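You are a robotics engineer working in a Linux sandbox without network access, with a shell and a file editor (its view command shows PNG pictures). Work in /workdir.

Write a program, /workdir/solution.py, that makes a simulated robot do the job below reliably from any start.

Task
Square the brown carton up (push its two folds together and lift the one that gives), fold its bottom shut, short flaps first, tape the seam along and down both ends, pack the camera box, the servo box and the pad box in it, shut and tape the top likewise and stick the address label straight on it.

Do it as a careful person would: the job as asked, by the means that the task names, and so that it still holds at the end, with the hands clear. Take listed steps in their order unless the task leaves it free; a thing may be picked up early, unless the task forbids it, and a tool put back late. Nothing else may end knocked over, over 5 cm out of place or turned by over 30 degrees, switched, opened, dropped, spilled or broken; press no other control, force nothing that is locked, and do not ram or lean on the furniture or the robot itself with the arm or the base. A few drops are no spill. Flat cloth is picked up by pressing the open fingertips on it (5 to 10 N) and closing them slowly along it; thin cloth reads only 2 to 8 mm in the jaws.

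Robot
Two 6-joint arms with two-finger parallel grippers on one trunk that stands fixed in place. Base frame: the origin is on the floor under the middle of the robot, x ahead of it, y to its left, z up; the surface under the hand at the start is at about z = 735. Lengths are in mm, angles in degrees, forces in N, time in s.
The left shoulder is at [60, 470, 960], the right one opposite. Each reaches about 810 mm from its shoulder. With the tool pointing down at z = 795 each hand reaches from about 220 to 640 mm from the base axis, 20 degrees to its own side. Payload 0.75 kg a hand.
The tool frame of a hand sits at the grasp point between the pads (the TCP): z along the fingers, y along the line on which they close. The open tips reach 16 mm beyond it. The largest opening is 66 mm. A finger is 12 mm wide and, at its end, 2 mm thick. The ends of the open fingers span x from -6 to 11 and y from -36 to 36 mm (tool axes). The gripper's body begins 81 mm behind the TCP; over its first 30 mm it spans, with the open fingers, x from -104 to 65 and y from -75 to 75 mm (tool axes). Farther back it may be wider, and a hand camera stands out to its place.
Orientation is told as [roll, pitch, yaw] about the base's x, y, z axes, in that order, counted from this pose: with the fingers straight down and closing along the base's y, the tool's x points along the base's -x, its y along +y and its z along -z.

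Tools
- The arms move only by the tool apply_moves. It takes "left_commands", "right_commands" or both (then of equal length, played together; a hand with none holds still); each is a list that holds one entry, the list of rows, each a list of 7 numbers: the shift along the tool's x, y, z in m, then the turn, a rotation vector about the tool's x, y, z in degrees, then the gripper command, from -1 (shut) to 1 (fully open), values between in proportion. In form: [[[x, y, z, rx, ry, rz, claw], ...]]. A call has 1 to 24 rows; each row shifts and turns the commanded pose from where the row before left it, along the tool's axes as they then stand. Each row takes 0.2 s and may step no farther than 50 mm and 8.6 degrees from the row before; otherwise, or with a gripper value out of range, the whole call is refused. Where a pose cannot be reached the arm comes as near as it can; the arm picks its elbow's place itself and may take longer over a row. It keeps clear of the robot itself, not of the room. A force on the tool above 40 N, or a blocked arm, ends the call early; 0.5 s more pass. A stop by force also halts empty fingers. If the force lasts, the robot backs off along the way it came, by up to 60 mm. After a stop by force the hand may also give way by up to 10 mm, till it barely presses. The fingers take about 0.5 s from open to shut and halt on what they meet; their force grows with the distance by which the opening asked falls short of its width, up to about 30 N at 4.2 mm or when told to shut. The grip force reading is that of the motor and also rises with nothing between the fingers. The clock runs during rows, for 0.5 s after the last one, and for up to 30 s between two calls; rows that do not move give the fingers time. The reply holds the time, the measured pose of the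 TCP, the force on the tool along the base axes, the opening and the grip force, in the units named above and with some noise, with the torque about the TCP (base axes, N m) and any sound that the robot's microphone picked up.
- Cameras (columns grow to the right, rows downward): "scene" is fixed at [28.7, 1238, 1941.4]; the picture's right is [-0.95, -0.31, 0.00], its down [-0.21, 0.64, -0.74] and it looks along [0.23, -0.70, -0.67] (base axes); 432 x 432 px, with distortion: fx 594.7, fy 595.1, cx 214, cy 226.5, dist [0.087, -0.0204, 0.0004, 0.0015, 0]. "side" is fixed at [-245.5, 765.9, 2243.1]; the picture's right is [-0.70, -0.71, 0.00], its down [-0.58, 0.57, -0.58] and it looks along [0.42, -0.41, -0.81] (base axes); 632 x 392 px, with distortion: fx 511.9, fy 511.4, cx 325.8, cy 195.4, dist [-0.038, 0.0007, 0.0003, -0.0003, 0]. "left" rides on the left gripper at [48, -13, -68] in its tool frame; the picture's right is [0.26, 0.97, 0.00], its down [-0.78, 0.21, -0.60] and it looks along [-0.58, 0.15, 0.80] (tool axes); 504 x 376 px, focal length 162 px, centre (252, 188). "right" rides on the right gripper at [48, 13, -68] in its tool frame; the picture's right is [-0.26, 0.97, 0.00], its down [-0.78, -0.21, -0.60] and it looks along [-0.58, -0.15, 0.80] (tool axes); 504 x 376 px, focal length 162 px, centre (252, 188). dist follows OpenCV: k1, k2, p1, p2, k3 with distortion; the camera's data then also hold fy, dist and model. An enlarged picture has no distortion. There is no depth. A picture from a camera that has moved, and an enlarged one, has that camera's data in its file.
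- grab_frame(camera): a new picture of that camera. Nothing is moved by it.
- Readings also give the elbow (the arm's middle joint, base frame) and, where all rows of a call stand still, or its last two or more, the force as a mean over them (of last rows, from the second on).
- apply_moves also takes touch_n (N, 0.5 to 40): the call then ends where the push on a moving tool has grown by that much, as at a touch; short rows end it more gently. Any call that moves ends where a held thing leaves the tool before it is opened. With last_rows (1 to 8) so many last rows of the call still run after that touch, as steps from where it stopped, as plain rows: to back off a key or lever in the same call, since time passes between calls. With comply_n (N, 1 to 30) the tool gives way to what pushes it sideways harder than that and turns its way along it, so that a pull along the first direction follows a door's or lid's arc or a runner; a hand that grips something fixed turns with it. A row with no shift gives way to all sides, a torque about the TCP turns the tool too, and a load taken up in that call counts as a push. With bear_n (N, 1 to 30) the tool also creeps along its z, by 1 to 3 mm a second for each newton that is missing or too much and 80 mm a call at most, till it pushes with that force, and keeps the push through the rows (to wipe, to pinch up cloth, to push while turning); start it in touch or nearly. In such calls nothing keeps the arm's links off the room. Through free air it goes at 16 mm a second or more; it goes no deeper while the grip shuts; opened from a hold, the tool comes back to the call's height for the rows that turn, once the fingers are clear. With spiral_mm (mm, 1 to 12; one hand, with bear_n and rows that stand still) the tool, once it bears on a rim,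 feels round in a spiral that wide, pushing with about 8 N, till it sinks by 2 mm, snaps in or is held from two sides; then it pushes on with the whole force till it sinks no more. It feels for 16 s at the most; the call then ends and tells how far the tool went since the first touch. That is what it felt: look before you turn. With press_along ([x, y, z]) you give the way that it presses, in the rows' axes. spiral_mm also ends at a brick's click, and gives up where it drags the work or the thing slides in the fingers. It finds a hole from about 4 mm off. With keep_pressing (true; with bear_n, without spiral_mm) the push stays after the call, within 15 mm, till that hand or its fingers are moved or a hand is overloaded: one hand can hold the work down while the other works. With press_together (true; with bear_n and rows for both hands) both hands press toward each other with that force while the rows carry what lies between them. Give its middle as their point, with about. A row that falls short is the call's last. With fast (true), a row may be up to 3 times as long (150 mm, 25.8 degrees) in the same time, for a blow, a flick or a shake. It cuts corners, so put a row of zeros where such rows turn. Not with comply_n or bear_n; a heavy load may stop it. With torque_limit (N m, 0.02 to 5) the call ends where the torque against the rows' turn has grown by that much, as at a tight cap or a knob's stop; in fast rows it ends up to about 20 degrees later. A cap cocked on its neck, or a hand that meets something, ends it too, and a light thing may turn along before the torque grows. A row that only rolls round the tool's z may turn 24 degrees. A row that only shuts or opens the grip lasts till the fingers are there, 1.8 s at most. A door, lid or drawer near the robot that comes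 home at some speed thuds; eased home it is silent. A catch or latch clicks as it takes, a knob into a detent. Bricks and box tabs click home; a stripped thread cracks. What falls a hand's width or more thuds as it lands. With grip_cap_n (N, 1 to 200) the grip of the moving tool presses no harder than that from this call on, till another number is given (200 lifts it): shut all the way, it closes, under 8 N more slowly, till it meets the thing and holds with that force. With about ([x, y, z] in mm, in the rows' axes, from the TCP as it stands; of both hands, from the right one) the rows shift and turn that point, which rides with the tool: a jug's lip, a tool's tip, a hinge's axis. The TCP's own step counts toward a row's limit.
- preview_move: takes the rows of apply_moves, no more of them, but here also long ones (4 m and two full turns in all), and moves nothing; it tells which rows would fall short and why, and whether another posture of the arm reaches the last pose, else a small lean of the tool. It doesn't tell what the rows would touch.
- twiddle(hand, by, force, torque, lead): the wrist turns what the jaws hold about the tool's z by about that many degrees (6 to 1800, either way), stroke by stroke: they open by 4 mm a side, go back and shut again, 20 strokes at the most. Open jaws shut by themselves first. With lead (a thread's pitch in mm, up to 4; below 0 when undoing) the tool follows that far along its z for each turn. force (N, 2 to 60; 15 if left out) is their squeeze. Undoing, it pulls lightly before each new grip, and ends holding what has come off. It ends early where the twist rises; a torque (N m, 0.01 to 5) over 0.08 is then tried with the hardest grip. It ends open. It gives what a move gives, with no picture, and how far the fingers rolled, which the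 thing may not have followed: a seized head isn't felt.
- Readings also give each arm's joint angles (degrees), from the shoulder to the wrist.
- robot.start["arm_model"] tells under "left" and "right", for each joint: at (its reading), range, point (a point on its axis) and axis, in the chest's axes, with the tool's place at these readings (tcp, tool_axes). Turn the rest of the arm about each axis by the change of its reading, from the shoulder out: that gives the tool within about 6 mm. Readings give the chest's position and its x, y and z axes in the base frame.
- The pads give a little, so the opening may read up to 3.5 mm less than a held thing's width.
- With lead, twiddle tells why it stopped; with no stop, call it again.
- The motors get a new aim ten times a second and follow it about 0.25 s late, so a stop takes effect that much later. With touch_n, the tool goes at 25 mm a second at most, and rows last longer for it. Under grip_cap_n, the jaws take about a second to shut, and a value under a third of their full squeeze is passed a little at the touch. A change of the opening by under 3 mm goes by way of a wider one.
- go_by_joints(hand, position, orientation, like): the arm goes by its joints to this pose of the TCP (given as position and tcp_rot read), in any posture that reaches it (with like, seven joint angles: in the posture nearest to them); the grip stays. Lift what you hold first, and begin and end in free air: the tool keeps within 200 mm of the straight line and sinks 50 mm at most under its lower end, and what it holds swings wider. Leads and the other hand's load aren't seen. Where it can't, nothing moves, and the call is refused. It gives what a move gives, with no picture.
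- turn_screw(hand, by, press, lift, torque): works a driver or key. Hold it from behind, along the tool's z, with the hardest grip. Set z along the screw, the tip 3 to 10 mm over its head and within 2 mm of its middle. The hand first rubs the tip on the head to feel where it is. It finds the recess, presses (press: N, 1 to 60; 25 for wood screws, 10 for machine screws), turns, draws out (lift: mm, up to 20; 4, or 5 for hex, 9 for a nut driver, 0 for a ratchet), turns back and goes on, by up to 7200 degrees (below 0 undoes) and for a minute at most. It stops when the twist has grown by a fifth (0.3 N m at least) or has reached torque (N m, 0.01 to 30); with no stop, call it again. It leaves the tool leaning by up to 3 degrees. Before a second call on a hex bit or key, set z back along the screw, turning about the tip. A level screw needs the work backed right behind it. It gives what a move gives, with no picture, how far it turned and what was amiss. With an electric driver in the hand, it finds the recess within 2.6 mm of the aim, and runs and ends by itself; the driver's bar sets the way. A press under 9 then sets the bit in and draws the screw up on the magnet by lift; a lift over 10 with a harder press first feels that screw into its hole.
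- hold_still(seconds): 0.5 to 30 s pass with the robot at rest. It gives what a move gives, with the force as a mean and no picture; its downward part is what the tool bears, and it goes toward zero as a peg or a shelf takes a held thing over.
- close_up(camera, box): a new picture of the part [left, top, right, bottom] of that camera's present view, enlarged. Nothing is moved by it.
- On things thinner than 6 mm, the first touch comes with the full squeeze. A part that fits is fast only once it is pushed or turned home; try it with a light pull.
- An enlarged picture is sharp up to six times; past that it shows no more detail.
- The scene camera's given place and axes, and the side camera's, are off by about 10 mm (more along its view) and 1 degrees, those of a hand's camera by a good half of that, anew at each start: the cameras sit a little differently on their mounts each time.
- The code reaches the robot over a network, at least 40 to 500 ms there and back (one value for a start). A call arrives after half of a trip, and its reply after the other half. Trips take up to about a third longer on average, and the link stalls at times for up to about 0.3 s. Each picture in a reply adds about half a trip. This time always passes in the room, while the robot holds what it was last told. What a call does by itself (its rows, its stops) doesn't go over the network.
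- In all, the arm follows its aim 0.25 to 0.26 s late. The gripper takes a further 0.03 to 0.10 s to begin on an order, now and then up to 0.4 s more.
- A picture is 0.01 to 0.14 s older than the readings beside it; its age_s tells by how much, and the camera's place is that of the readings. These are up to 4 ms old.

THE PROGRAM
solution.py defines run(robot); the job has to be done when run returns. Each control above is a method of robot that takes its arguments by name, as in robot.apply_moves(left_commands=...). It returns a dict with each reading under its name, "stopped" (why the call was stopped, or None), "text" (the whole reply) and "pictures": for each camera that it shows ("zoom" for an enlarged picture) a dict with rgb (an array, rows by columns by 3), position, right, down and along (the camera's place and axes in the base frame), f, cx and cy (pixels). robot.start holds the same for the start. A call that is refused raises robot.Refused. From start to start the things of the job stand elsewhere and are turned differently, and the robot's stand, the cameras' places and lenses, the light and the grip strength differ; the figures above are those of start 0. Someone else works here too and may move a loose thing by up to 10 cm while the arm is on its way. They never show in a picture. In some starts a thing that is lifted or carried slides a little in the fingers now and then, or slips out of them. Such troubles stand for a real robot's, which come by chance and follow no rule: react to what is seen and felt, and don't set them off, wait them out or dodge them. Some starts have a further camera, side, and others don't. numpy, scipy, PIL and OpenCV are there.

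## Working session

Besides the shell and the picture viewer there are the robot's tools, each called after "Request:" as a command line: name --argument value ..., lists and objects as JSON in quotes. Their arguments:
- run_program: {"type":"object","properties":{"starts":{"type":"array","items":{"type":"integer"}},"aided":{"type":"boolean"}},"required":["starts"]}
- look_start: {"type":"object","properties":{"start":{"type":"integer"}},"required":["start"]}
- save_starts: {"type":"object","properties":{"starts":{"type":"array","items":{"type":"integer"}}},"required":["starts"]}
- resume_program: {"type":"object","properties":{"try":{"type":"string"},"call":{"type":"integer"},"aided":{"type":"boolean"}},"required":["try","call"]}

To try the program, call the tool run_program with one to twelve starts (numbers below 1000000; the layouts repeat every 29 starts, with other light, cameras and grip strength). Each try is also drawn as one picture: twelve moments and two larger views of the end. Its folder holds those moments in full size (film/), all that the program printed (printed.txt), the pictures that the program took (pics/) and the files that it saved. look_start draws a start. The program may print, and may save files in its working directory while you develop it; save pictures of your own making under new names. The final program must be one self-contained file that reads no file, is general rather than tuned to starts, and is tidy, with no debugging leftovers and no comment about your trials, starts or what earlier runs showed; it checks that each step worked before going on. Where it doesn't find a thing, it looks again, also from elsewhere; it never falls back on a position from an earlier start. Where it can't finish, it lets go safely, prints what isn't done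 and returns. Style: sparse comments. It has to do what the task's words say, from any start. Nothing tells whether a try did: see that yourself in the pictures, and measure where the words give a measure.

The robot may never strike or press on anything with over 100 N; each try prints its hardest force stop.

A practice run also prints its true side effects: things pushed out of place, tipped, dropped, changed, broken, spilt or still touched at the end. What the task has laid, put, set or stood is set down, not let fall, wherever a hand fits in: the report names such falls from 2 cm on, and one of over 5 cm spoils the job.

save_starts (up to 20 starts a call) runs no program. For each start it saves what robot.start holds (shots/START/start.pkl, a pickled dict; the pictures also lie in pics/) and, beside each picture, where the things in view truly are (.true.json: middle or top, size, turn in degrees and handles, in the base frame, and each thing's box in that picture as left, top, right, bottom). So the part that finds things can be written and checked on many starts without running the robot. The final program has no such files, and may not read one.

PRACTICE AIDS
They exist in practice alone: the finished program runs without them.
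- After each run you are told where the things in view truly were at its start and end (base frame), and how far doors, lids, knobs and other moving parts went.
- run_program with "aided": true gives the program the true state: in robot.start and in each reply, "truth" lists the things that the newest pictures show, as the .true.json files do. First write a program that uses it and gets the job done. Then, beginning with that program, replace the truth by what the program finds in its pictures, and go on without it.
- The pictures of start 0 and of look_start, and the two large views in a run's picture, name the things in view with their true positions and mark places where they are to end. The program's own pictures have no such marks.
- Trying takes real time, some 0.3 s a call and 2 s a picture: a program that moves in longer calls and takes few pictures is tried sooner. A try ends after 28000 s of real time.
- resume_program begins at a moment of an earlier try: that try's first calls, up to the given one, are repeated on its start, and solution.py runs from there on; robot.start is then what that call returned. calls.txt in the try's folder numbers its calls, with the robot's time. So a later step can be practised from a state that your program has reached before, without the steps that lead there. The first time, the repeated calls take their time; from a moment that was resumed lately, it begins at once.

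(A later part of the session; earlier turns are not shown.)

```bash
cd /workdir && wc -l dev/src/*.py && cat dev/b.sh && cat /tmp/t.py 2>/dev/null | head -80
```

```text
  237 dev/src/a_geometry.py
  366 dev/src/b_vision.py
  210 dev/src/c_motion.py
  299 dev/src/d_poses.py
  124 dev/src/e_plan.py
  803 dev/src/f_job.py
   10 dev/src/g_run.py
 2049 total
#!/bin/bash
# b.sh LAST RETRY [run-folder-prefix step]   (dev build)   |   b.sh final
cd /workdir
if [ "$1" = final ]; then cat dev/src/[a-g]_*.py > solution.py; python3 -m py_compile solution.py && echo built final; exit; fi
R=None
if [ -n "$3" ]; then F=$(ls /workdir/runs/$3*/ck_$(printf %02d $4).pkl | head -1); R="'$F'"; python3 -c "import pickle;print('resume at call',pickle.load(open('$F','rb'))['_n'])"; fi
cat dev/src/[a-f]_*.py dev/hook.py > solution.py
echo "LAST, RETRY, RESUME = $1, $2, $R" >> solution.py
python3 -m py_compile solution.py && echo built $R
if [ -f dev/extra.py ]; then cat dev/extra.py >> solution.py; fi
import sys; sys.path.insert(0,'/workdir/dev')
from pl import *
rim=Frame(383,-19,-38,RIM_UPRIGHT)
for l in [(498,-450,-10), (415,-287,1), (504,-429,26), (378,-461,19), (503,-335,0), (329,-453,9), (406,-410,3), (452,-326,12), (403,-335,0), (492,-417,-24), (453,-420,-11), (403,-385,0), (386,-457,8), (397,-483,2), (453,-485,0), (407,-371,-20),(360,-450,-20),(329,-453,-20),(329,-400,0),(360,-400,-10),(330,-480,20)]:
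    lab=Frame(*l,LABEL_HEIGHT); t=time.time(); hold,lean=plan_peel(lab,rim); way=peeling(lab,hold,lean); lay=laying(rim,hold)
    e,q=easiest_posture(way+lay)
    mid=[Pose(RIGHT,way[-1].p+t*(lay[0].p-way[-1].p),way[-1].R@turn(t*turn_between(way[-1].R,lay[0].R))) for t in np.linspace(0,1,8)]
    print(l,hold,lean,'room %.0f'%distance(STAND+RIGHT_BASE,np.vstack([hand_points(p) for p in way])).min(),'carry %.0f'%distance(STAND+RIGHT_BASE,np.vstack([hand_points(p) for p in mid])).min(),'lay %.0f'%distance(STAND,np.vstack([hand_points(p) for p in lay])).min(),'ease %.0f'%e,q.round(),'%.1fs'%(time.time()-t))
c=standing_carton(vec(*rim[:3],90,*SHUT),rim.z)
for a in 40,55,70: print(a,[distance(c,hand_points(p.opened(p.jaw or 0))).min().round(1) for p in laying(rim,(a,0))])
```

```bash
cd /workdir && grep -n "def \|^class " dev/src/*.py
```

```text
dev/src/a_geometry.py:21:class Trouble(Exception):
dev/src/a_geometry.py:25:class Refusal(Trouble):
dev/src/a_geometry.py:31:def vec(*values):
dev/src/a_geometry.py:35:def unit(v):
dev/src/a_geometry.py:39:def sin(angle):
dev/src/a_geometry.py:43:def cos(angle):
dev/src/a_geometry.py:47:def level(heading):
dev/src/a_geometry.py:51:def heading(v):
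dev/src/a_geometry.py:55:def wrap(angle, period=360):
dev/src/a_geometry.py:59:def turn(rotation_vector):
dev/src/a_geometry.py:63:def turn_between(R0, R1):
dev/src/a_geometry.py:67:def leaning(direction, angle):
dev/src/a_geometry.py:72:def aim(z, x):
dev/src/a_geometry.py:77:class Frame(NamedTuple):
dev/src/a_geometry.py:85:    def e(self):
dev/src/a_geometry.py:89:    def w(self):
dev/src/a_geometry.py:93:    def R(self):
dev/src/a_geometry.py:96:    def at(self, along=0, across=0, up=0):
dev/src/a_geometry.py:99:    def shifted(self, along, across=0, yaw=0):
dev/src/a_geometry.py:102:    def toward(self, other, share):
dev/src/a_geometry.py:105:    def near(self, other, mm, degrees):
dev/src/a_geometry.py:109:class Pose(NamedTuple):
dev/src/a_geometry.py:117:    def moved(self, shift):
dev/src/a_geometry.py:120:    def opened(self, jaw):
dev/src/a_geometry.py:127:def fingertip(hand, point, R, normal=ZERO, jaw=0, force=0):
dev/src/a_geometry.py:141:def shoulder(hand):
dev/src/a_geometry.py:145:def chain(hand, q):
dev/src/a_geometry.py:159:def forward(hand, q):
dev/src/a_geometry.py:163:def wrist_reach(pose):
dev/src/a_geometry.py:167:def postures(pose):
dev/src/a_geometry.py:181:def inverse(pose, near):
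dev/src/a_geometry.py:188:def headroom(q):
dev/src/a_geometry.py:192:def easiest_posture(path):
dev/src/a_geometry.py:209:def easiest(options, legs):
dev/src/a_geometry.py:214:def within_reach(pose, axis=None, limit=588):
dev/src/a_geometry.py:227:def torques(axes, pivots, point, force):
dev/src/a_geometry.py:231:def levers(hand, q):
dev/src/b_vision.py:3:class Solid:
dev/src/b_vision.py:6:    def __init__(self, outline, height, step, is_round=False):
dev/src/b_vision.py:19:    def distance(self, points):
dev/src/b_vision.py:26:def block(x, y, z, step=10):
dev/src/b_vision.py:30:def disc(radius, height, step=8):
dev/src/b_vision.py:34:def placed(parts, R, origin):
dev/src/b_vision.py:39:def upright(solid, *middle):
dev/src/b_vision.py:43:def edge_points(parts):
dev/src/b_vision.py:47:def distance(parts, points):
dev/src/b_vision.py:58:def carton(shear, upper, lower):
dev/src/b_vision.py:72:def lying_carton(x):
dev/src/b_vision.py:79:def standing_carton(x, rim):
dev/src/b_vision.py:103:def hand_points(pose):
dev/src/b_vision.py:112:def tint(rgb):
dev/src/b_vision.py:118:def brown(rgb):
dev/src/b_vision.py:123:def blue(rgb):
dev/src/b_vision.py:128:def red(rgb):
dev/src/b_vision.py:134:def rosy(rgb):
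dev/src/b_vision.py:140:def teal(rgb):
dev/src/b_vision.py:145:def purple(rgb):
dev/src/b_vision.py:150:def white(rgb):
dev/src/b_vision.py:155:def black(rgb):
dev/src/b_vision.py:159:def glare(rgb):
dev/src/b_vision.py:163:def either(*colours):
dev/src/b_vision.py:167:def neither(*colours):
dev/src/b_vision.py:171:class Look(NamedTuple):
dev/src/b_vision.py:197:class Rig:
dev/src/b_vision.py:200:    def __init__(self, cameras):
dev/src/b_vision.py:208:    def __getitem__(self, camera):
dev/src/b_vision.py:212:class View:
dev/src/b_vision.py:215:    def __init__(self, rig, camera, picture, joints=None):
dev/src/b_vision.py:225:    def place(self, slack):
dev/src/b_vision.py:232:    def jacobian(self):
dev/src/b_vision.py:242:    def project(self, points):
dev/src/b_vision.py:246:    def sample(self, pixels):
dev/src/b_vision.py:251:    def colours(self, points):
dev/src/b_vision.py:254:    def outline(self, parts):
dev/src/b_vision.py:275:    def match(self, parts, look, reach):
dev/src/b_vision.py:295:def fit(views, shape, look, guess, spread, reaches=(16, 8, 4, 2.5), rig=None):
dev/src/b_vision.py:331:def strip_contrast(view, middle, normal, across):
dev/src/b_vision.py:345:def search(views, shape, look, yaws, near, allowed):
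dev/src/c_motion.py:7:def claw(opening):
dev/src/c_motion.py:11:def between(q0, q1, step):
dev/src/c_motion.py:16:class Arm:
dev/src/c_motion.py:19:    def __init__(self, hand, rig):
dev/src/c_motion.py:24:    def restart(self, q, command):
dev/src/c_motion.py:28:    def goal(self):
dev/src/c_motion.py:31:    def solve(self, pose, near):
dev/src/c_motion.py:37:    def corrected(self):
dev/src/c_motion.py:46:    def row(self, q, jaw, push):
dev/src/c_motion.py:57:class Body:
dev/src/c_motion.py:60:    def __init__(self, robot):
dev/src/c_motion.py:68:    def call(self, control, **arguments):
dev/src/c_motion.py:78:    def reading(self, hand):
dev/src/c_motion.py:82:    def read_joints(self, hand):
dev/src/c_motion.py:85:    def joints(self, hand):
dev/src/c_motion.py:88:    def pose(self, hand):
dev/src/c_motion.py:91:    def opening(self, hand):
dev/src/c_motion.py:94:    def restart(self):
dev/src/c_motion.py:98:    def check(self, hands):
dev/src/c_motion.py:106:    def send(self, tracks):
dev/src/c_motion.py:112:    def go(self, *legs, speed=150):
dev/src/c_motion.py:133:    def swing(self, hand, *stops):
dev/src/c_motion.py:142:    def jump(self, hand, q):
dev/src/c_motion.py:159:    def travel(self, hand, goal, gap):
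dev/src/c_motion.py:164:        def room(joints):
dev/src/c_motion.py:181:    def trim(self, *hands):
dev/src/c_motion.py:186:    def jaws(self, hand, opening):
dev/src/c_motion.py:191:    def wait(self, seconds):
dev/src/c_motion.py:194:    def view(self, hand):
dev/src/c_motion.py:198:    def look(self, point, radius, hands=SIDE):
dev/src/d_poses.py:3:class Kind(NamedTuple):
dev/src/d_poses.py:13:def box_kind(name, length, width, height):
dev/src/d_poses.py:26:def put(parts, frame):
dev/src/d_poses.py:30:class Bench:
dev/src/d_poses.py:33:    def __init__(self):
dev/src/d_poses.py:39:    def map(self, views):
dev/src/d_poses.py:51:    def gap(self, points, *ignored):
dev/src/d_poses.py:61:def resting(hand):
dev/src/d_poses.py:65:def lookout(hand, x=340, y=340):
dev/src/d_poses.py:69:def inspecting(rim):
dev/src/d_poses.py:75:def calibration_postures(hand, target, gap):
dev/src/d_poses.py:91:def pressing(hand, point, force=0, jaw=0):
dev/src/d_poses.py:98:def dragging(flat, up, force=0):
dev/src/d_poses.py:102:def stopping(flat, hand, angle, inward=0, climb=30):
dev/src/d_poses.py:110:def lifting(flat, hand, angle, off=0):
dev/src/d_poses.py:117:def straddling(flat, hand, slant, angle, sink=0, force=0, off=0):
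dev/src/d_poses.py:119:    def radial(angle):
dev/src/d_poses.py:128:def shearing(flat, hand, angle, up, force=0):
dev/src/d_poses.py:134:def clamping(middle, roll, gap, force=0):
dev/src/d_poses.py:144:def tucking(rim, hand, inside, up, lean=12):
dev/src/d_poses.py:151:def on_long_flap(rim, hand, R, angle, radius, face):
dev/src/d_poses.py:158:def folding(rim, angle, radius=55):
dev/src/d_poses.py:163:def spreading(rim, angle, radius=52):
dev/src/d_poses.py:168:def pinching(rim, angle, off, jaw):
dev/src/d_poses.py:174:def flipping(middle, roll, tilt, gap, force=0):
dev/src/d_poses.py:183:def on_top(rim, along, across, up):
dev/src/d_poses.py:187:def holding(rim, up, force=0):
dev/src/d_poses.py:192:def steadying(rim, up, force=0):
dev/src/d_poses.py:197:class Grip(NamedTuple):
dev/src/d_poses.py:202:    def pose(self, hand, R, origin, jaw=None):
dev/src/d_poses.py:207:    def slid(self, x, z, pitch, twist=0):
dev/src/d_poses.py:220:def sag(grip):
dev/src/d_poses.py:225:def laying_down(rest, grip, share, up=0):
dev/src/d_poses.py:233:def rolling(rim, grip, along, up, lean, push=ZERO, twist=0):
dev/src/d_poses.py:241:def carried_points(pose, grip, parts):
dev/src/d_poses.py:250:def box_grips(name):
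dev/src/d_poses.py:256:def packing(rim, name, grip, width):
dev/src/d_poses.py:264:def peering(rim):
dev/src/d_poses.py:274:def label_seat(rim):
dev/src/d_poses.py:278:def label_pinch(label, hold, along, up, lean=58, jaw=None):
dev/src/d_poses.py:285:def peeling(label, hold, lean):
dev/src/d_poses.py:290:def laying(rim, hold):
dev/src/d_poses.py:294:def dabbing(rim, along, across, up, force=0):
dev/src/e_plan.py:3:def lack(value, wanted):
dev/src/e_plan.py:7:def overreach(poses, limit=588):
dev/src/e_plan.py:14:def gripping(gun, up=0):
dev/src/e_plan.py:18:def overload(*poses, limit=10.45):
dev/src/e_plan.py:28:class GunRests:
dev/src/e_plan.py:31:    def __init__(self, bench, gun, shifts, extra_cost):
dev/src/e_plan.py:41:    def beside(self, rim, height):
dev/src/e_plan.py:48:def last_rests(bench, home):
dev/src/e_plan.py:53:def plan_station(bench, gun):
dev/src/e_plan.py:69:def squaring_poses(flat):
dev/src/e_plan.py:75:def flat_sweep(flat, goal):
dev/src/e_plan.py:81:def plan_flat(bench, flat):
dev/src/e_plan.py:97:def plan_box(bench, name, place, station, keep_out):
dev/src/e_plan.py:114:def plan_peel(label, rim):
dev/src/f_job.py:10:class Workplace(Body):
dev/src/f_job.py:13:    def __init__(self, robot):
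dev/src/f_job.py:19:    def approach(self, *path):
dev/src/f_job.py:30:    def approach_both(self, *legs):
dev/src/f_job.py:34:    def rest(self, *hands):
dev/src/f_job.py:38:    def note(self, name, place):
dev/src/f_job.py:43:    def spot(self, name, views, guess=None):
dev/src/f_job.py:47:        def shape(x, parts=kind.shapes[0]):
dev/src/f_job.py:61:    def find(self, name, views=None):
dev/src/f_job.py:74:    def come_near(self, name, path_to):
dev/src/f_job.py:84:    def fit_carton(self, shape, guesses, spread, height):
dev/src/f_job.py:102:    def locate_lying(self, *shears):
dev/src/f_job.py:107:    def locate(self, *states):
dev/src/f_job.py:115:    def review(self):
dev/src/f_job.py:124:    def come_to_carton(self, *paths):
dev/src/f_job.py:140:    def check_hold(self, hand):
dev/src/f_job.py:144:    def gun_grip(self):
dev/src/f_job.py:158:class Job(Workplace):
dev/src/f_job.py:159:    def __init__(self, robot):
dev/src/f_job.py:164:    def attempt(self, step, *arguments):
dev/src/f_job.py:176:    def let_go(self):
dev/src/f_job.py:183:    def ease_off(self, hand):
dev/src/f_job.py:187:    def back_off(self, hand):
dev/src/f_job.py:192:    def set_down(self, hand):
dev/src/f_job.py:204:    def forget_load(self, hand):
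dev/src/f_job.py:210:    def calibrate(self):
dev/src/f_job.py:214:        def shape(x):
dev/src/f_job.py:236:    def survey(self):
dev/src/f_job.py:246:    def nudge_gun(self):
dev/src/f_job.py:255:    def slide_box(self, name, keep_out=()):
dev/src/f_job.py:259:        def press(place, up, force=0):
dev/src/f_job.py:278:    def make_room(self):
dev/src/f_job.py:301:    def pry(self, hand, squeeze):
dev/src/f_job.py:329:    def bend_past_square(self):
dev/src/f_job.py:357:    def square(self):
dev/src/f_job.py:367:    def check_squeeze(self):
dev/src/f_job.py:373:    def tip_over(self):
dev/src/f_job.py:378:        def clamp(frame, roll, up=0):
dev/src/f_job.py:394:    def stand_up(self):
dev/src/f_job.py:402:    def fold_short_flaps(self):
dev/src/f_job.py:408:        def both(*at):
dev/src/f_job.py:427:    def go_to_station(self, mm=10, degrees=4):
dev/src/f_job.py:447:    def fold_long_flaps(self):
dev/src/f_job.py:462:    def flip(self):
dev/src/f_job.py:467:        def pinch(frame, roll, tilt, up=0):
dev/src/f_job.py:483:    def is_bottom_up(self):
dev/src/f_job.py:492:    def turn_over(self):
dev/src/f_job.py:500:    def grip_gun(self):
dev/src/f_job.py:511:    def lower_gun(self):
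dev/src/f_job.py:523:    def right_gun(self):
dev/src/f_job.py:533:    def take_gun(self):
dev/src/f_job.py:548:    def put_gun(self):
dev/src/f_job.py:557:    def roll(self, *stations, push=ZERO, twist=0, deeper=ZERO, speed=25):
dev/src/f_job.py:563:    def lay_on_wall(self, along, heights, lean, force, twist):
dev/src/f_job.py:575:    def lay_on_seam(self, *stations, speed=40):
dev/src/f_job.py:580:    def tape_far_end(self):
dev/src/f_job.py:590:    def tape_seam(self):
dev/src/f_job.py:602:    def tape_near_end(self):
dev/src/f_job.py:615:    def tape_contrasts(self, rim):
dev/src/f_job.py:621:    def is_taped(self):
dev/src/f_job.py:626:    def tape(self, last):
dev/src/f_job.py:649:    def spread_long_flaps(self):
dev/src/f_job.py:661:    def plan_pick(self, name, place):
dev/src/f_job.py:673:    def put_box_back(self):
dev/src/f_job.py:684:    def grip_box(self, name):
dev/src/f_job.py:701:    def is_packed(self, name):
dev/src/f_job.py:709:    def pack(self, name):
dev/src/f_job.py:731:    def take_label(self):
dev/src/f_job.py:747:    def lay_label(self):
dev/src/f_job.py:762:    def label_on(self, rim):
dev/src/f_job.py:770:    def stick_label(self):
dev/src/f_job.py:787:    def dab(self, rim, *spots):
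dev/src/f_job.py:793:    def steps(self):
dev/src/g_run.py:1:def run(robot):
```

```bash
cd /workdir && sed -n 270,299p dev/src/d_poses.py && sed -n 108,124p dev/src/e_plan.py && sed -n 1,40p dev/src/f_job.py && sed -n 158,208p dev/src/f_job.py && sed -n 728,803p dev/src/f_job.py && sed -n 84,102p dev/src/b_vision.py
```

```text
LAYING = ((-22, 130), (-22, 80), (-25, 55), (-34, 37, 55), (-37, 24, 52), (-38, 18, 50), (-38, 17, 50, 10),
          (-60, 18, 50), (-72, 24, 50), (-72, 80, 50))


def label_seat(rim):
    return rim.shifted(*LABEL_SEAT)._replace(z=rim.z + CARD / 2)


def label_pinch(label, hold, along, up, lean=58, jaw=None):
    """The right hand at a label's near edge, its jaws above and below it; hold is its angle to the label and its roll."""
    aside, roll = hold
    R = aim(leaning(label.e, lean) * cos(aside) + label.w * sin(aside), label.w) @ turn(roll * EZ)
    return fingertip(RIGHT, label.at(along, 0, up), R, jaw=jaw)


def peeling(label, hold, lean):
    places = (-75, 70, lean, 24), (-62, 0, lean), (-40, 0, lean), (-60, 12, lean), (-70, 60, lean), (-50, 130, lean)
    return [label_pinch(label, hold, *at) for at in places]


def laying(rim, hold):
    return [label_pinch(label_seat(rim), hold, *at) for at in LAYING]


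def dabbing(rim, along, across, up, force=0):
    point = on_top(rim, along, across, up)
    R = within_reach(fingertip(LEFT, point, aim(leaning(level(rim.yaw - 60), 34), -EZ)), limit=580).R
    return fingertip(LEFT, point, R, EZ, 0, force)


    if keep_out:
        cost += lack(distance(keep_out, goals[:, None] + outline).min(1), 12)
    cost[1:] += 4 + .04 * norm(shifts[1:], axis=1) + .4 * lack(room[-1][1:], 30) + .3 * lack(555, reach[1:])
    return Frame(*goals[cost.argmin()][:2], place.yaw, place.z)


def plan_peel(label, rim):
    """The hold on the label and the hand's lean; near the robot, it comes in more steeply or more from the side."""
    plans = []
    for aside, roll, lean in product((40, 55, 70), (0, 180), (58, 46, 36, 28)):
        way = peeling(label, (aside, roll), lean)
        room = distance(STAND + RIGHT_BASE, np.vstack([hand_points(pose) for pose in way])).min()
        ease, _ = easiest_posture(way + laying(rim, (aside, roll)))
        plans.append((lack(room, 4) + .3 * lack(ease, 18) + .3 * aside - .02 * lean, (aside, roll), lean))
    return min(plans)[1:]


# ---------------------------------------------------------------- the job

MIDDLE = vec(480, 0, TABLE)
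OPEN, TUCKED, SPRUNG, SHUT = (0, 0, 0, 0), (0, 86, 0, 86), (50, 88, 50, 88), (90, 90, 90, 90)
SPREAD = -48, 0, -48, 0
HOLD = 13
SLIPS = (0, 0), (0, -12), (0, 12), (5, -25), (10, -38), (18, -50)


class Workplace(Body):
    """Finds things and gets about between them."""

    def __init__(self, robot):
        super().__init__(robot)
        self.bench, self.places, self.held = Bench(), {}, {}
        self.carton, self.shear, self.flaps = None, 2, OPEN
        self.carton_views = []

    def approach(self, *path):
        """Brings a hand to the first pose of a path, in the posture that suits all of it."""
        hand, jaw = path[0].hand, 66 if path[0].jaw is None else path[0].jaw
        if hand in self.held:
            raise Trouble(f'the {hand} hand is not free')
        if jaw < self.arms[hand].jaw:
            self.jaws(hand, jaw)
        self.travel(hand, easiest_posture(path)[1], self.bench.gap)
        if jaw > self.arms[hand].jaw:
            self.jaws(hand, jaw)

    def approach_both(self, *legs):
        for path in zip(*legs):
            self.approach(*path)

    def rest(self, *hands):
        for hand in hands or SIDE:
            self.approach(resting(hand))

    def note(self, name, place):
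        self.places[name] = place
        self.bench.bulk[name] = put(KINDS[name].bulk, place)
class Job(Workplace):
    def __init__(self, robot):
        super().__init__(robot)
        self.station = self.gun_home = self.gun_rest = None
        self.overfold = 134

    def attempt(self, step, *arguments):
        for tries_left in (2, 1, 0):
            try:
                return step(*arguments)
            except Trouble:
                self.let_go()
                if not tries_left:
                    raise
            if self.carton:
                with suppress(Trouble):
                    self.review()

    def let_go(self):
        """Backs both hands off, sets down what they hold and parks them."""
        actions = self.back_off, self.set_down, self.set_down, self.rest
        for hand, action in [*product(self.held, [self.ease_off]), *product(SIDE, actions)]:
            with suppress(Trouble):
                action(hand)

    def ease_off(self, hand):
        now = self.arms[hand].goal
        self.go(now.moved(-np.clip(2 * now.push, -12, 12)), speed=40)

    def back_off(self, hand):
        if hand not in self.held:
            now = self.arms[hand].goal
            self.go(within_reach(now.moved(45 * EZ - 25 * now.R[:, 2])), speed=80)

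    def set_down(self, hand):
        name, _ = self.held.get(hand, (None, None))
        if name and norm(self.pose(hand).p - self.arms[hand].goal.p) > 35:
            self.jump(hand, self.arms[hand].q)
        if name == 'label':
            self.lay_label()
        elif name == 'tape gun' and self.opening(hand) > 12:
            self.put_gun()
        elif name in BOXES and self.opening(hand) > 12:
            self.put_box_back()
        self.forget_load(hand)

    def forget_load(self, hand):
        self.held.pop(hand, None)
        self.arms[hand].weight, self.arms[hand].contact = 0, TIP

    # Getting ready

    # The label

    def take_label(self):
        """Peels the label off its feeder by its free edge."""
        hold, lean = plan_peel(self.find('label'), self.carton)
        label = self.come_near('label', lambda label: peeling(label, hold, lean) + laying(self.carton, hold))
        _, before, pinch, *away = peeling(label, hold, lean)
        self.go(before)
        self.trim(RIGHT)
        self.go(pinch, speed=40)
        self.jaws(RIGHT, 0)
        self.go(*away[:2], speed=40)
        self.held[RIGHT] = 'label', hold
        self.go(away[2], laying(self.carton, hold)[0])
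        if self.spot('label', self.look(label.at(), 150, [RIGHT]), label):
            self.forget_load(RIGHT)
            raise Trouble('the label has stayed on its feeder')

    def lay_label(self):
        """Lays the label down, the far edge first, and pins it while the fingers come away from its glue."""
        rim, pin = self.carton, (LABEL_SEAT[0] + 34, LABEL_SEAT[1] + 8)
        way = laying(rim, self.held[RIGHT][1])
        self.forget_load(RIGHT)
        self.go(way[1])
        self.go(*way[2:6], speed=30)
        self.approach(dabbing(rim, pin[0] + 20, 40, 60), dabbing(rim, *pin, 0))
        self.go(dabbing(rim, *pin, 14), speed=100)
        self.go(dabbing(rim, *pin, 2), dabbing(rim, *pin, -1, 13), speed=40)
        self.go(*way[6:-1], speed=30)
        self.go(way[-1], speed=80)
        self.go(dabbing(rim, *pin, 14), dabbing(rim, pin[0] + 20, 40, 60), speed=80)
        self.rest()

    def label_on(self, rim):
        """The label's place along and across the carton's top and its skew; None if it is not there."""
        top, views = rim._replace(z=rim.z + CARD), self.look(rim.at(), 170)
        fits = [fit(views, lambda x: put(LABEL, top.shifted(*x)), LABEL_LOOK, (along, LABEL_SEAT[1], 0), (15, 10, 8),
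                    (24, 12, 6, 3)) for along in LABEL_SEAT[0] + vec(0, -30, 30)]
        x, support = max(fits, key=lambda f: f[1].sum())
        return x if support.max() > .45 else None

    def stick_label(self):
        rim = self.locate(SHUT)
        if self.label_on(rim) is None:
            self.take_label()
            self.lay_label()
            rim = self.locate(SHUT)
        place = self.label_on(rim)
        if place is not None:
            spots = [place[:2] + (along, across) for along in (42, 21, 0, -21, -42) for across in (0, 27, -27)]
            self.approach(dabbing(rim, *spots[0], 70), *[dabbing(rim, *spot, 0) for spot in spots[2::6]])
            self.dab(rim, *spots)
            self.go(self.arms[LEFT].goal.moved(15 * EZ), dabbing(rim, 30, 60, 80))
            self.rest(LEFT)
            place = self.label_on(self.locate(SHUT))
        if place is None or abs(place[2]) > 6:
            raise Trouble('the label does not lie straight on the top')

    def dab(self, rim, *spots):
        """Presses each spot, and stays on the last."""
        legs = [pose for spot in spots for pose in (dabbing(rim, *spot, 12), dabbing(rim, *spot, 2), dabbing(rim, *spot, -1, 8),
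                                                   dabbing(rim, *spot, -1, 8), dabbing(rim, *spot, 2), dabbing(rim, *spot, 12))]
        self.go(self.arms[LEFT].goal.moved(12 * EZ), *legs[:-2], speed=50)

    def steps(self):
        return [('survey the bench', self.survey), ('make room for the carton', self.nudge_gun), ('lay the carton ready', self.make_room),
                ('square the carton', self.square), ('stand it bottom up', self.stand_up),
                ('fold the short bottom flaps', self.fold_short_flaps), ('move it beside the gun', self.go_to_station),
                ('fold the long bottom flaps', self.fold_long_flaps), ('tape the bottom', self.tape, False),
                ('turn it upright', self.turn_over), ('line it up', self.go_to_station), ('open the top', self.spread_long_flaps),
                *[(f'pack the {name}', self.pack, name) for name in BOXES],
                ('fold the short top flaps', self.fold_short_flaps), ('fold the long top flaps', self.fold_long_flaps),
                ('tape the top', self.tape, True), ('stick the label on', self.stick_label)]



GUN_HEIGHT, LABEL_HEIGHT = TABLE + 29, TABLE + 75
GUN_HANDLE = [upright(block(129, 20.5, 28, 14), -87, -17, -1.4), upright(block(2, 20.6, 1, 1.7), -150.6, -17, 12.2)]
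GUN_HUB, GUN_REEL = upright(disc(38.3, 3, 4), 38, 10.5, 23.4), upright(disc(55, 50, 6), 38, 10.5, 0)
GUN_RED = [GUN_HANDLE[0], upright(block(4, 20.6, 28.1, 3), -149.6, -17, -1.4), GUN_HUB]
GUN_BODY = [GUN_HANDLE[0], upright(disc(53, 58, 12), 38, 10.5, 0), upright(block(75, 45, 56, 12), 116.5, -40, 0)]
GUN_GRIP, GUN_ROLLER, GUN_NOSE = vec(-35, -16.5, -6), vec(142, -49, 0), vec(150, -49, -29)
GUN_IN_HAND = np.diag([1.0, -1.0, -1.0])
LABEL = [upright(block(100, 76, .3, 5), 0, 0, 0)]
FEEDER = [upright(block(120, 118, 75), 33, 0, -37.5)]
STAND = [upright(block(370, 1200, 100, 100), 0, 0, 783)]
RIGHT_BASE = [upright(disc(135, 400), 60, -470, 900)]
BOXES = {'camera box': (90, 52, 34), 'servo box': (75, 45, 40), 'pad box': (65, 42, 32)}
GRIPPER = [upright(block(56, 150, 30, 20), 0, 0, -96), upright(block(17, 44, 20, 20), 56.5, 0, -80),
           upright(block(49, 42, 40, 20), -79.5, 0, -115), upright(block(60, 70, 110, 25), 0, 0, -165)]
FINGERS = [upright(block(24, 50, 97, 25), 2.5, 0, -32.5)]
GRIPPER_POINTS = np.vstack([edge_points(GRIPPER)] + [solid.corners + middle for solid, _, middle in GRIPPER])
```

```bash
cd /workdir && sed -n 57,210p dev/src/c_motion.py && python3 /tmp/t.py
```

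```text
class Body:
    """The robot's arms and cameras."""

    def __init__(self, robot):
        self.robot, self.reply, self.heard = robot, robot.start, []
        pictures = robot.start['pictures']
        self.rig = Rig(dict.fromkeys([*SIDE, *pictures]))
        self.fixed = [View(self.rig, camera, pictures[camera]) for camera in pictures if camera not in SIDE]
        self.arms = {hand: Arm(hand, self.rig) for hand in SIDE}
        self.restart()

    def call(self, control, **arguments):
        try:
            reply = getattr(self.robot, control)(**arguments)
        except self.robot.Refused as refusal:
            raise Refusal(str(refusal))
        self.reply = {**self.reply, **reply}
        for sounds in re.findall(r'heard: (.*)', reply['text']):
            self.heard += re.findall(r'\w+', sounds)
        return reply

    def reading(self, hand):
        R = Rotation.from_euler('xyz', self.reply[hand + '_tcp_rot'], degrees=True).as_matrix() @ DOWN
        return Pose(hand, vec(*self.reply[hand + '_position']), R)

    def read_joints(self, hand):
        return inverse(self.reading(hand), np.delete(vec(*self.reply[hand + '_joint angles']), 2))

    def joints(self, hand):
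        return self.read_joints(hand) + self.rig[hand][6:]

    def pose(self, hand):
        return forward(hand, self.joints(hand))

    def opening(self, hand):
        return self.reply[hand + '_opening']

    def restart(self):
        for hand, arm in self.arms.items():
            arm.restart(self.joints(hand), self.reading(hand))

    def check(self, hands):
        if self.reply['stopped']:
            self.restart()
            raise Trouble(self.reply['stopped'])
        for hand in hands:
            if norm(self.pose(hand).p - self.arms[hand].goal.p) > 35:
                raise Trouble(f'the {hand} hand is held back')

    def send(self, tracks):
        for i in range(0, max(map(len, tracks.values())), 24):
            self.call('apply_moves', **{hand + '_commands': [[self.arms[hand].row(*step) for step in track[i:i + 24]]]
                                        for hand, track in tracks.items()})
            self.check(tracks)

    def go(self, *legs, speed=150):
        """Moves in straight lines; a leg is one pose, or a list of one for each hand."""
        legs = [[leg] if isinstance(leg, Pose) else leg for leg in legs]
        now = {pose.hand: self.arms[pose.hand].goal for leg in legs for pose in leg}
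        joints, tracks = {hand: self.arms[hand].q for hand in now}, {hand: [] for hand in now}
        for leg in legs:
            to = {**now, **{pose.hand: pose.opened(now[pose.hand].jaw) if pose.jaw is None else pose for pose in leg}}
            swing = {hand: turn_between(now[hand].R, to[hand].R) for hand in now}
            count = 1 + int(max(max(norm(to[hand].p - was.p) / (.2 * speed), norm(swing[hand]) / min(7, speed / 12),
                                    norm(to[hand].push - was.push) / 4) for hand, was in now.items()))
            for t in np.arange(1, count + 1) / count:
                poses = [Pose(hand, was.p + t * (to[hand].p - was.p), was.R @ turn(t * swing[hand])) for hand, was in now.items()]
                solved = {pose.hand: self.arms[pose.hand].solve(pose, joints[pose.hand]) for pose in poses}
                rows = 1 + int(max(np.abs(solved[hand] - joints[hand]).max() for hand in now) / 10)
                for (hand, was), k in product(now.items(), np.arange(1, rows + 1) / rows):
                    push = was.push + t * (to[hand].push - was.push)
                    tracks[hand].append((joints[hand] + k * (solved[hand] - joints[hand]), to[hand].jaw, push))
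                joints = solved
            now = to
        self.send(tracks)

    def swing(self, hand, *stops):
        """Moves by the joints through postures, smoothly enough for a load."""
        track = [self.arms[hand].q]
        for q in stops:
            poses = [forward(hand, track[-1] + t * (q - track[-1])) for t in np.linspace(0, 1, 9)]
            rows = 8 * max(max(norm(a.p - b.p) / 40, norm(turn_between(a.R, b.R)) / 7.5) for a, b in zip(poses, poses[1:]))
            track += between(track[-1], q, min(10, np.abs(q - track[-1]).max() / (rows + 1) + .01))
        self.send({hand: [(q, self.arms[hand].jaw, ZERO) for q in track[1:]]})

    def jump(self, hand, q):
        arm = self.arms[hand]
        was = dict(vars(arm))
        arm.way = np.sign(q - self.joints(hand))
        arm.restart(q, None)
        like = arm.corrected()
        arm.command = forward(hand, like)
        angles = Rotation.from_matrix(arm.command.R @ DOWN).as_euler('xyz', degrees=True)
        try:
            self.call('go_by_joints', hand=hand, position=arm.command.p.tolist(), orientation=angles.tolist(),
                      like=np.insert(like, 2, 0).tolist())
        except Refusal:
            vars(arm).update(was)
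            return False
        self.check([hand])
        return True

    def travel(self, hand, goal, gap):
        """Moves the empty hand to a posture, by a detour where the direct way passes too near to things."""
        arm, other = self.arms[hand], self.arms[OTHER[hand]].goal
        start, other_hand = arm.q, placed(GRIPPER, other.R, other.p)

        def room(joints):
            points = np.vstack([hand_points(forward(hand, q).opened(arm.jaw)) for q in joints])
            return min(gap(points).min(), distance(other_hand, points).min() - 15, points[:, 2].min() - TABLE)

        routes = [[goal]] + [[q - vec(out, lift, 0, 0, 0, 0) for q in (start, goal)] + [goal] for lift, out in DETOURS]
        wanted, rated = min(30, .8 * room([start, goal]) - 2), []
        for route in routes:
            rated.append((room([q for a, b in zip([start] + route, route) for q in between(a, b, 4)]), route))
            if rated[-1][0] >= wanted:
                break
        for stop in max(rated, key=lambda r: r[0])[1]:
            there = np.abs(stop - arm.q).max() < .5
            for stride in 100, 360, 40:
                there = there or all(self.jump(hand, q) for q in between(arm.q, stop, stride))
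            if not there:
                self.swing(hand, stop)

    def trim(self, *hands):
        """Lets the next moves make up for what the free hands now lack of their goals."""
        for hand in hands:
            self.arms[hand].trim += .9 * (self.arms[hand].q - self.joints(hand))

    def jaws(self, hand, opening):
        arm = self.arms[hand]
        self.send({hand: [(arm.q, opening, arm.push)] * 4})
        return self.opening(hand)

    def wait(self, seconds):
        self.call('hold_still', seconds=seconds)

    def view(self, hand):
        picture = self.call('grab_frame', camera=hand)['pictures'][hand]
        return View(self.rig, hand, picture, self.read_joints(hand))

    def look(self, point, radius, hands=SIDE):
        """Views from the hands, and of the place from each fixed camera that has it in its picture."""
        views = [self.view(hand) for hand in hands]
        for wide in self.fixed:
            wide.place(np.zeros(6))
            pixel, depth = wide.project(point)
            low, high = (np.clip(pixel + k * radius * wide.focal / depth, 0, wide.size) for k in (-1, 1))
            if (high - low).min() > 30:
                zoom = self.call('close_up', camera=wide.camera, box=[int(v) for v in (*low, *high)])
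                views.append(View(self.rig, wide.camera, zoom['pictures']['zoom']))
        return views


(498, -450, -10) (40, 0) 58 room 35 carry 24 lay 6 ease 21 [-22.  10. 149. -67. -56. 134.] 0.2s
(415, -287, 1) (40, 0) 36 room 11 carry 35 lay 6 ease 6 [ 12.  -6. 153. 104.  34.  -6.] 0.2s
(504, -429, 26) (40, 180) 58 room 111 carry 43 lay 8 ease 20 [ -30.   24.  119. -113.  -77.  -31.] 0.2s
(378, -461, 19) (40, 0) 58 room 26 carry -38 lay 6 ease 17 [ -50.   13.  142. -121.  -78.  135.] 0.2s
(503, -335, 0) (40, 0) 58 room 46 carry 57 lay 6 ease 20 [ -1.  11. 147. -57. -52. 132.] 0.2s
(329, -453, 9) (70, 0) 58 room 1 carry -34 lay -9 ease 6 [ -51.   25.  139. -134.  -91.  132.] 0.2s
(406, -410, 3) (55, 0) 58 room 27 carry -18 lay -4 ease 20 [ -36.   15.  149. -103.  -75.  133.] 0.2s
(452, -326, 12) (40, 0) 58 room 32 carry 28 lay 6 ease 20 [-10.   9. 150. -77. -59. 135.] 0.2s
(403, -335, 0) (55, 180) 36 room 15 carry 14 lay -3 ease 18 [-12.   3. 153. -93. -61. -14.] 0.2s
(492, -417, -24) (40, 0) 58 room 10 carry 25 lay 6 ease 21 [  4.   6. 157. -21. -49. 119.] 0.2s
(453, -420, -11) (55, 0) 58 room 23 carry 0 lay -4 ease 22 [-26.  14. 152. -79. -69. 132.] 0.2s
(403, -385, 0) (55, 0) 58 room 12 carry -19 lay -4 ease 19 [-30.  13. 155. -93. -72. 130.] 0.2s
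(386, -457, 8) (40, 0) 58 room 10 carry -51 lay 6 ease 16 [ -49.    8.  152. -110.  -72.  133.] 0.2s
(397, -483, 2) (40, 0) 58 room 16 carry -52 lay 6 ease 16 [ -52.    8.  151. -106.  -70.  133.] 0.2s
(453, -485, 0) (40, 0) 58 room 55 carry -14 lay 6 ease 20 [-41.  11. 145. -96. -66. 137.] 0.2s
(407, -371, -20) (70, 180) 28 room -1 carry 0 lay -9 ease 22 [-17.  12. 156. -81. -70. -17.] 0.2s
(360, -450, -20) (70, 0) 58 room -31 carry -61 lay -9 ease 10 [ -51.   21.  159. -103.  -79.  120.] 0.2s
(329, -453, -20) (70, 0) 58 room -60 carry -83 lay -9 ease 6 [ -61.   21.  162. -113.  -78.  117.] 0.2s
(329, -400, 0) (70, 0) 58 room -33 carry -43 lay -9 ease 14 [ -45.   22.  154. -119.  -82.  124.] 0.2s
(360, -400, -10) (70, 0) 58 room -23 carry -42 lay -9 ease 14 [ -39.   21.  158. -102.  -80.  121.] 0.2s
(330, -480, 20) (40, 0) 28 room 16 carry -30 lay 6 ease -1 [-48.   2. 138.  36.  77.  -9.] 0.2s
40 [np.float64(103.8), np.float64(59.4), np.float64(39.8), np.float64(33.5), np.float64(20.4), np.float64(14.4), np.float64(9.5), np.float64(14.4), np.float64(20.4), np.float64(76.4)]
55 [np.float64(97.7), np.float64(57.6), np.float64(40.2), np.float64(28.9), np.float64(17.0), np.float64(11.8), np.float64(6.9), np.float64(11.8), np.float64(17.8), np.float64(73.8)]
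70 [np.float64(89.2), np.float64(57.1), np.float64(38.9), np.float64(22.7), np.float64(10.3), np.float64(4.8), np.float64(-0.0), np.float64(4.8), np.float64(10.8), np.float64(62.9)]
```

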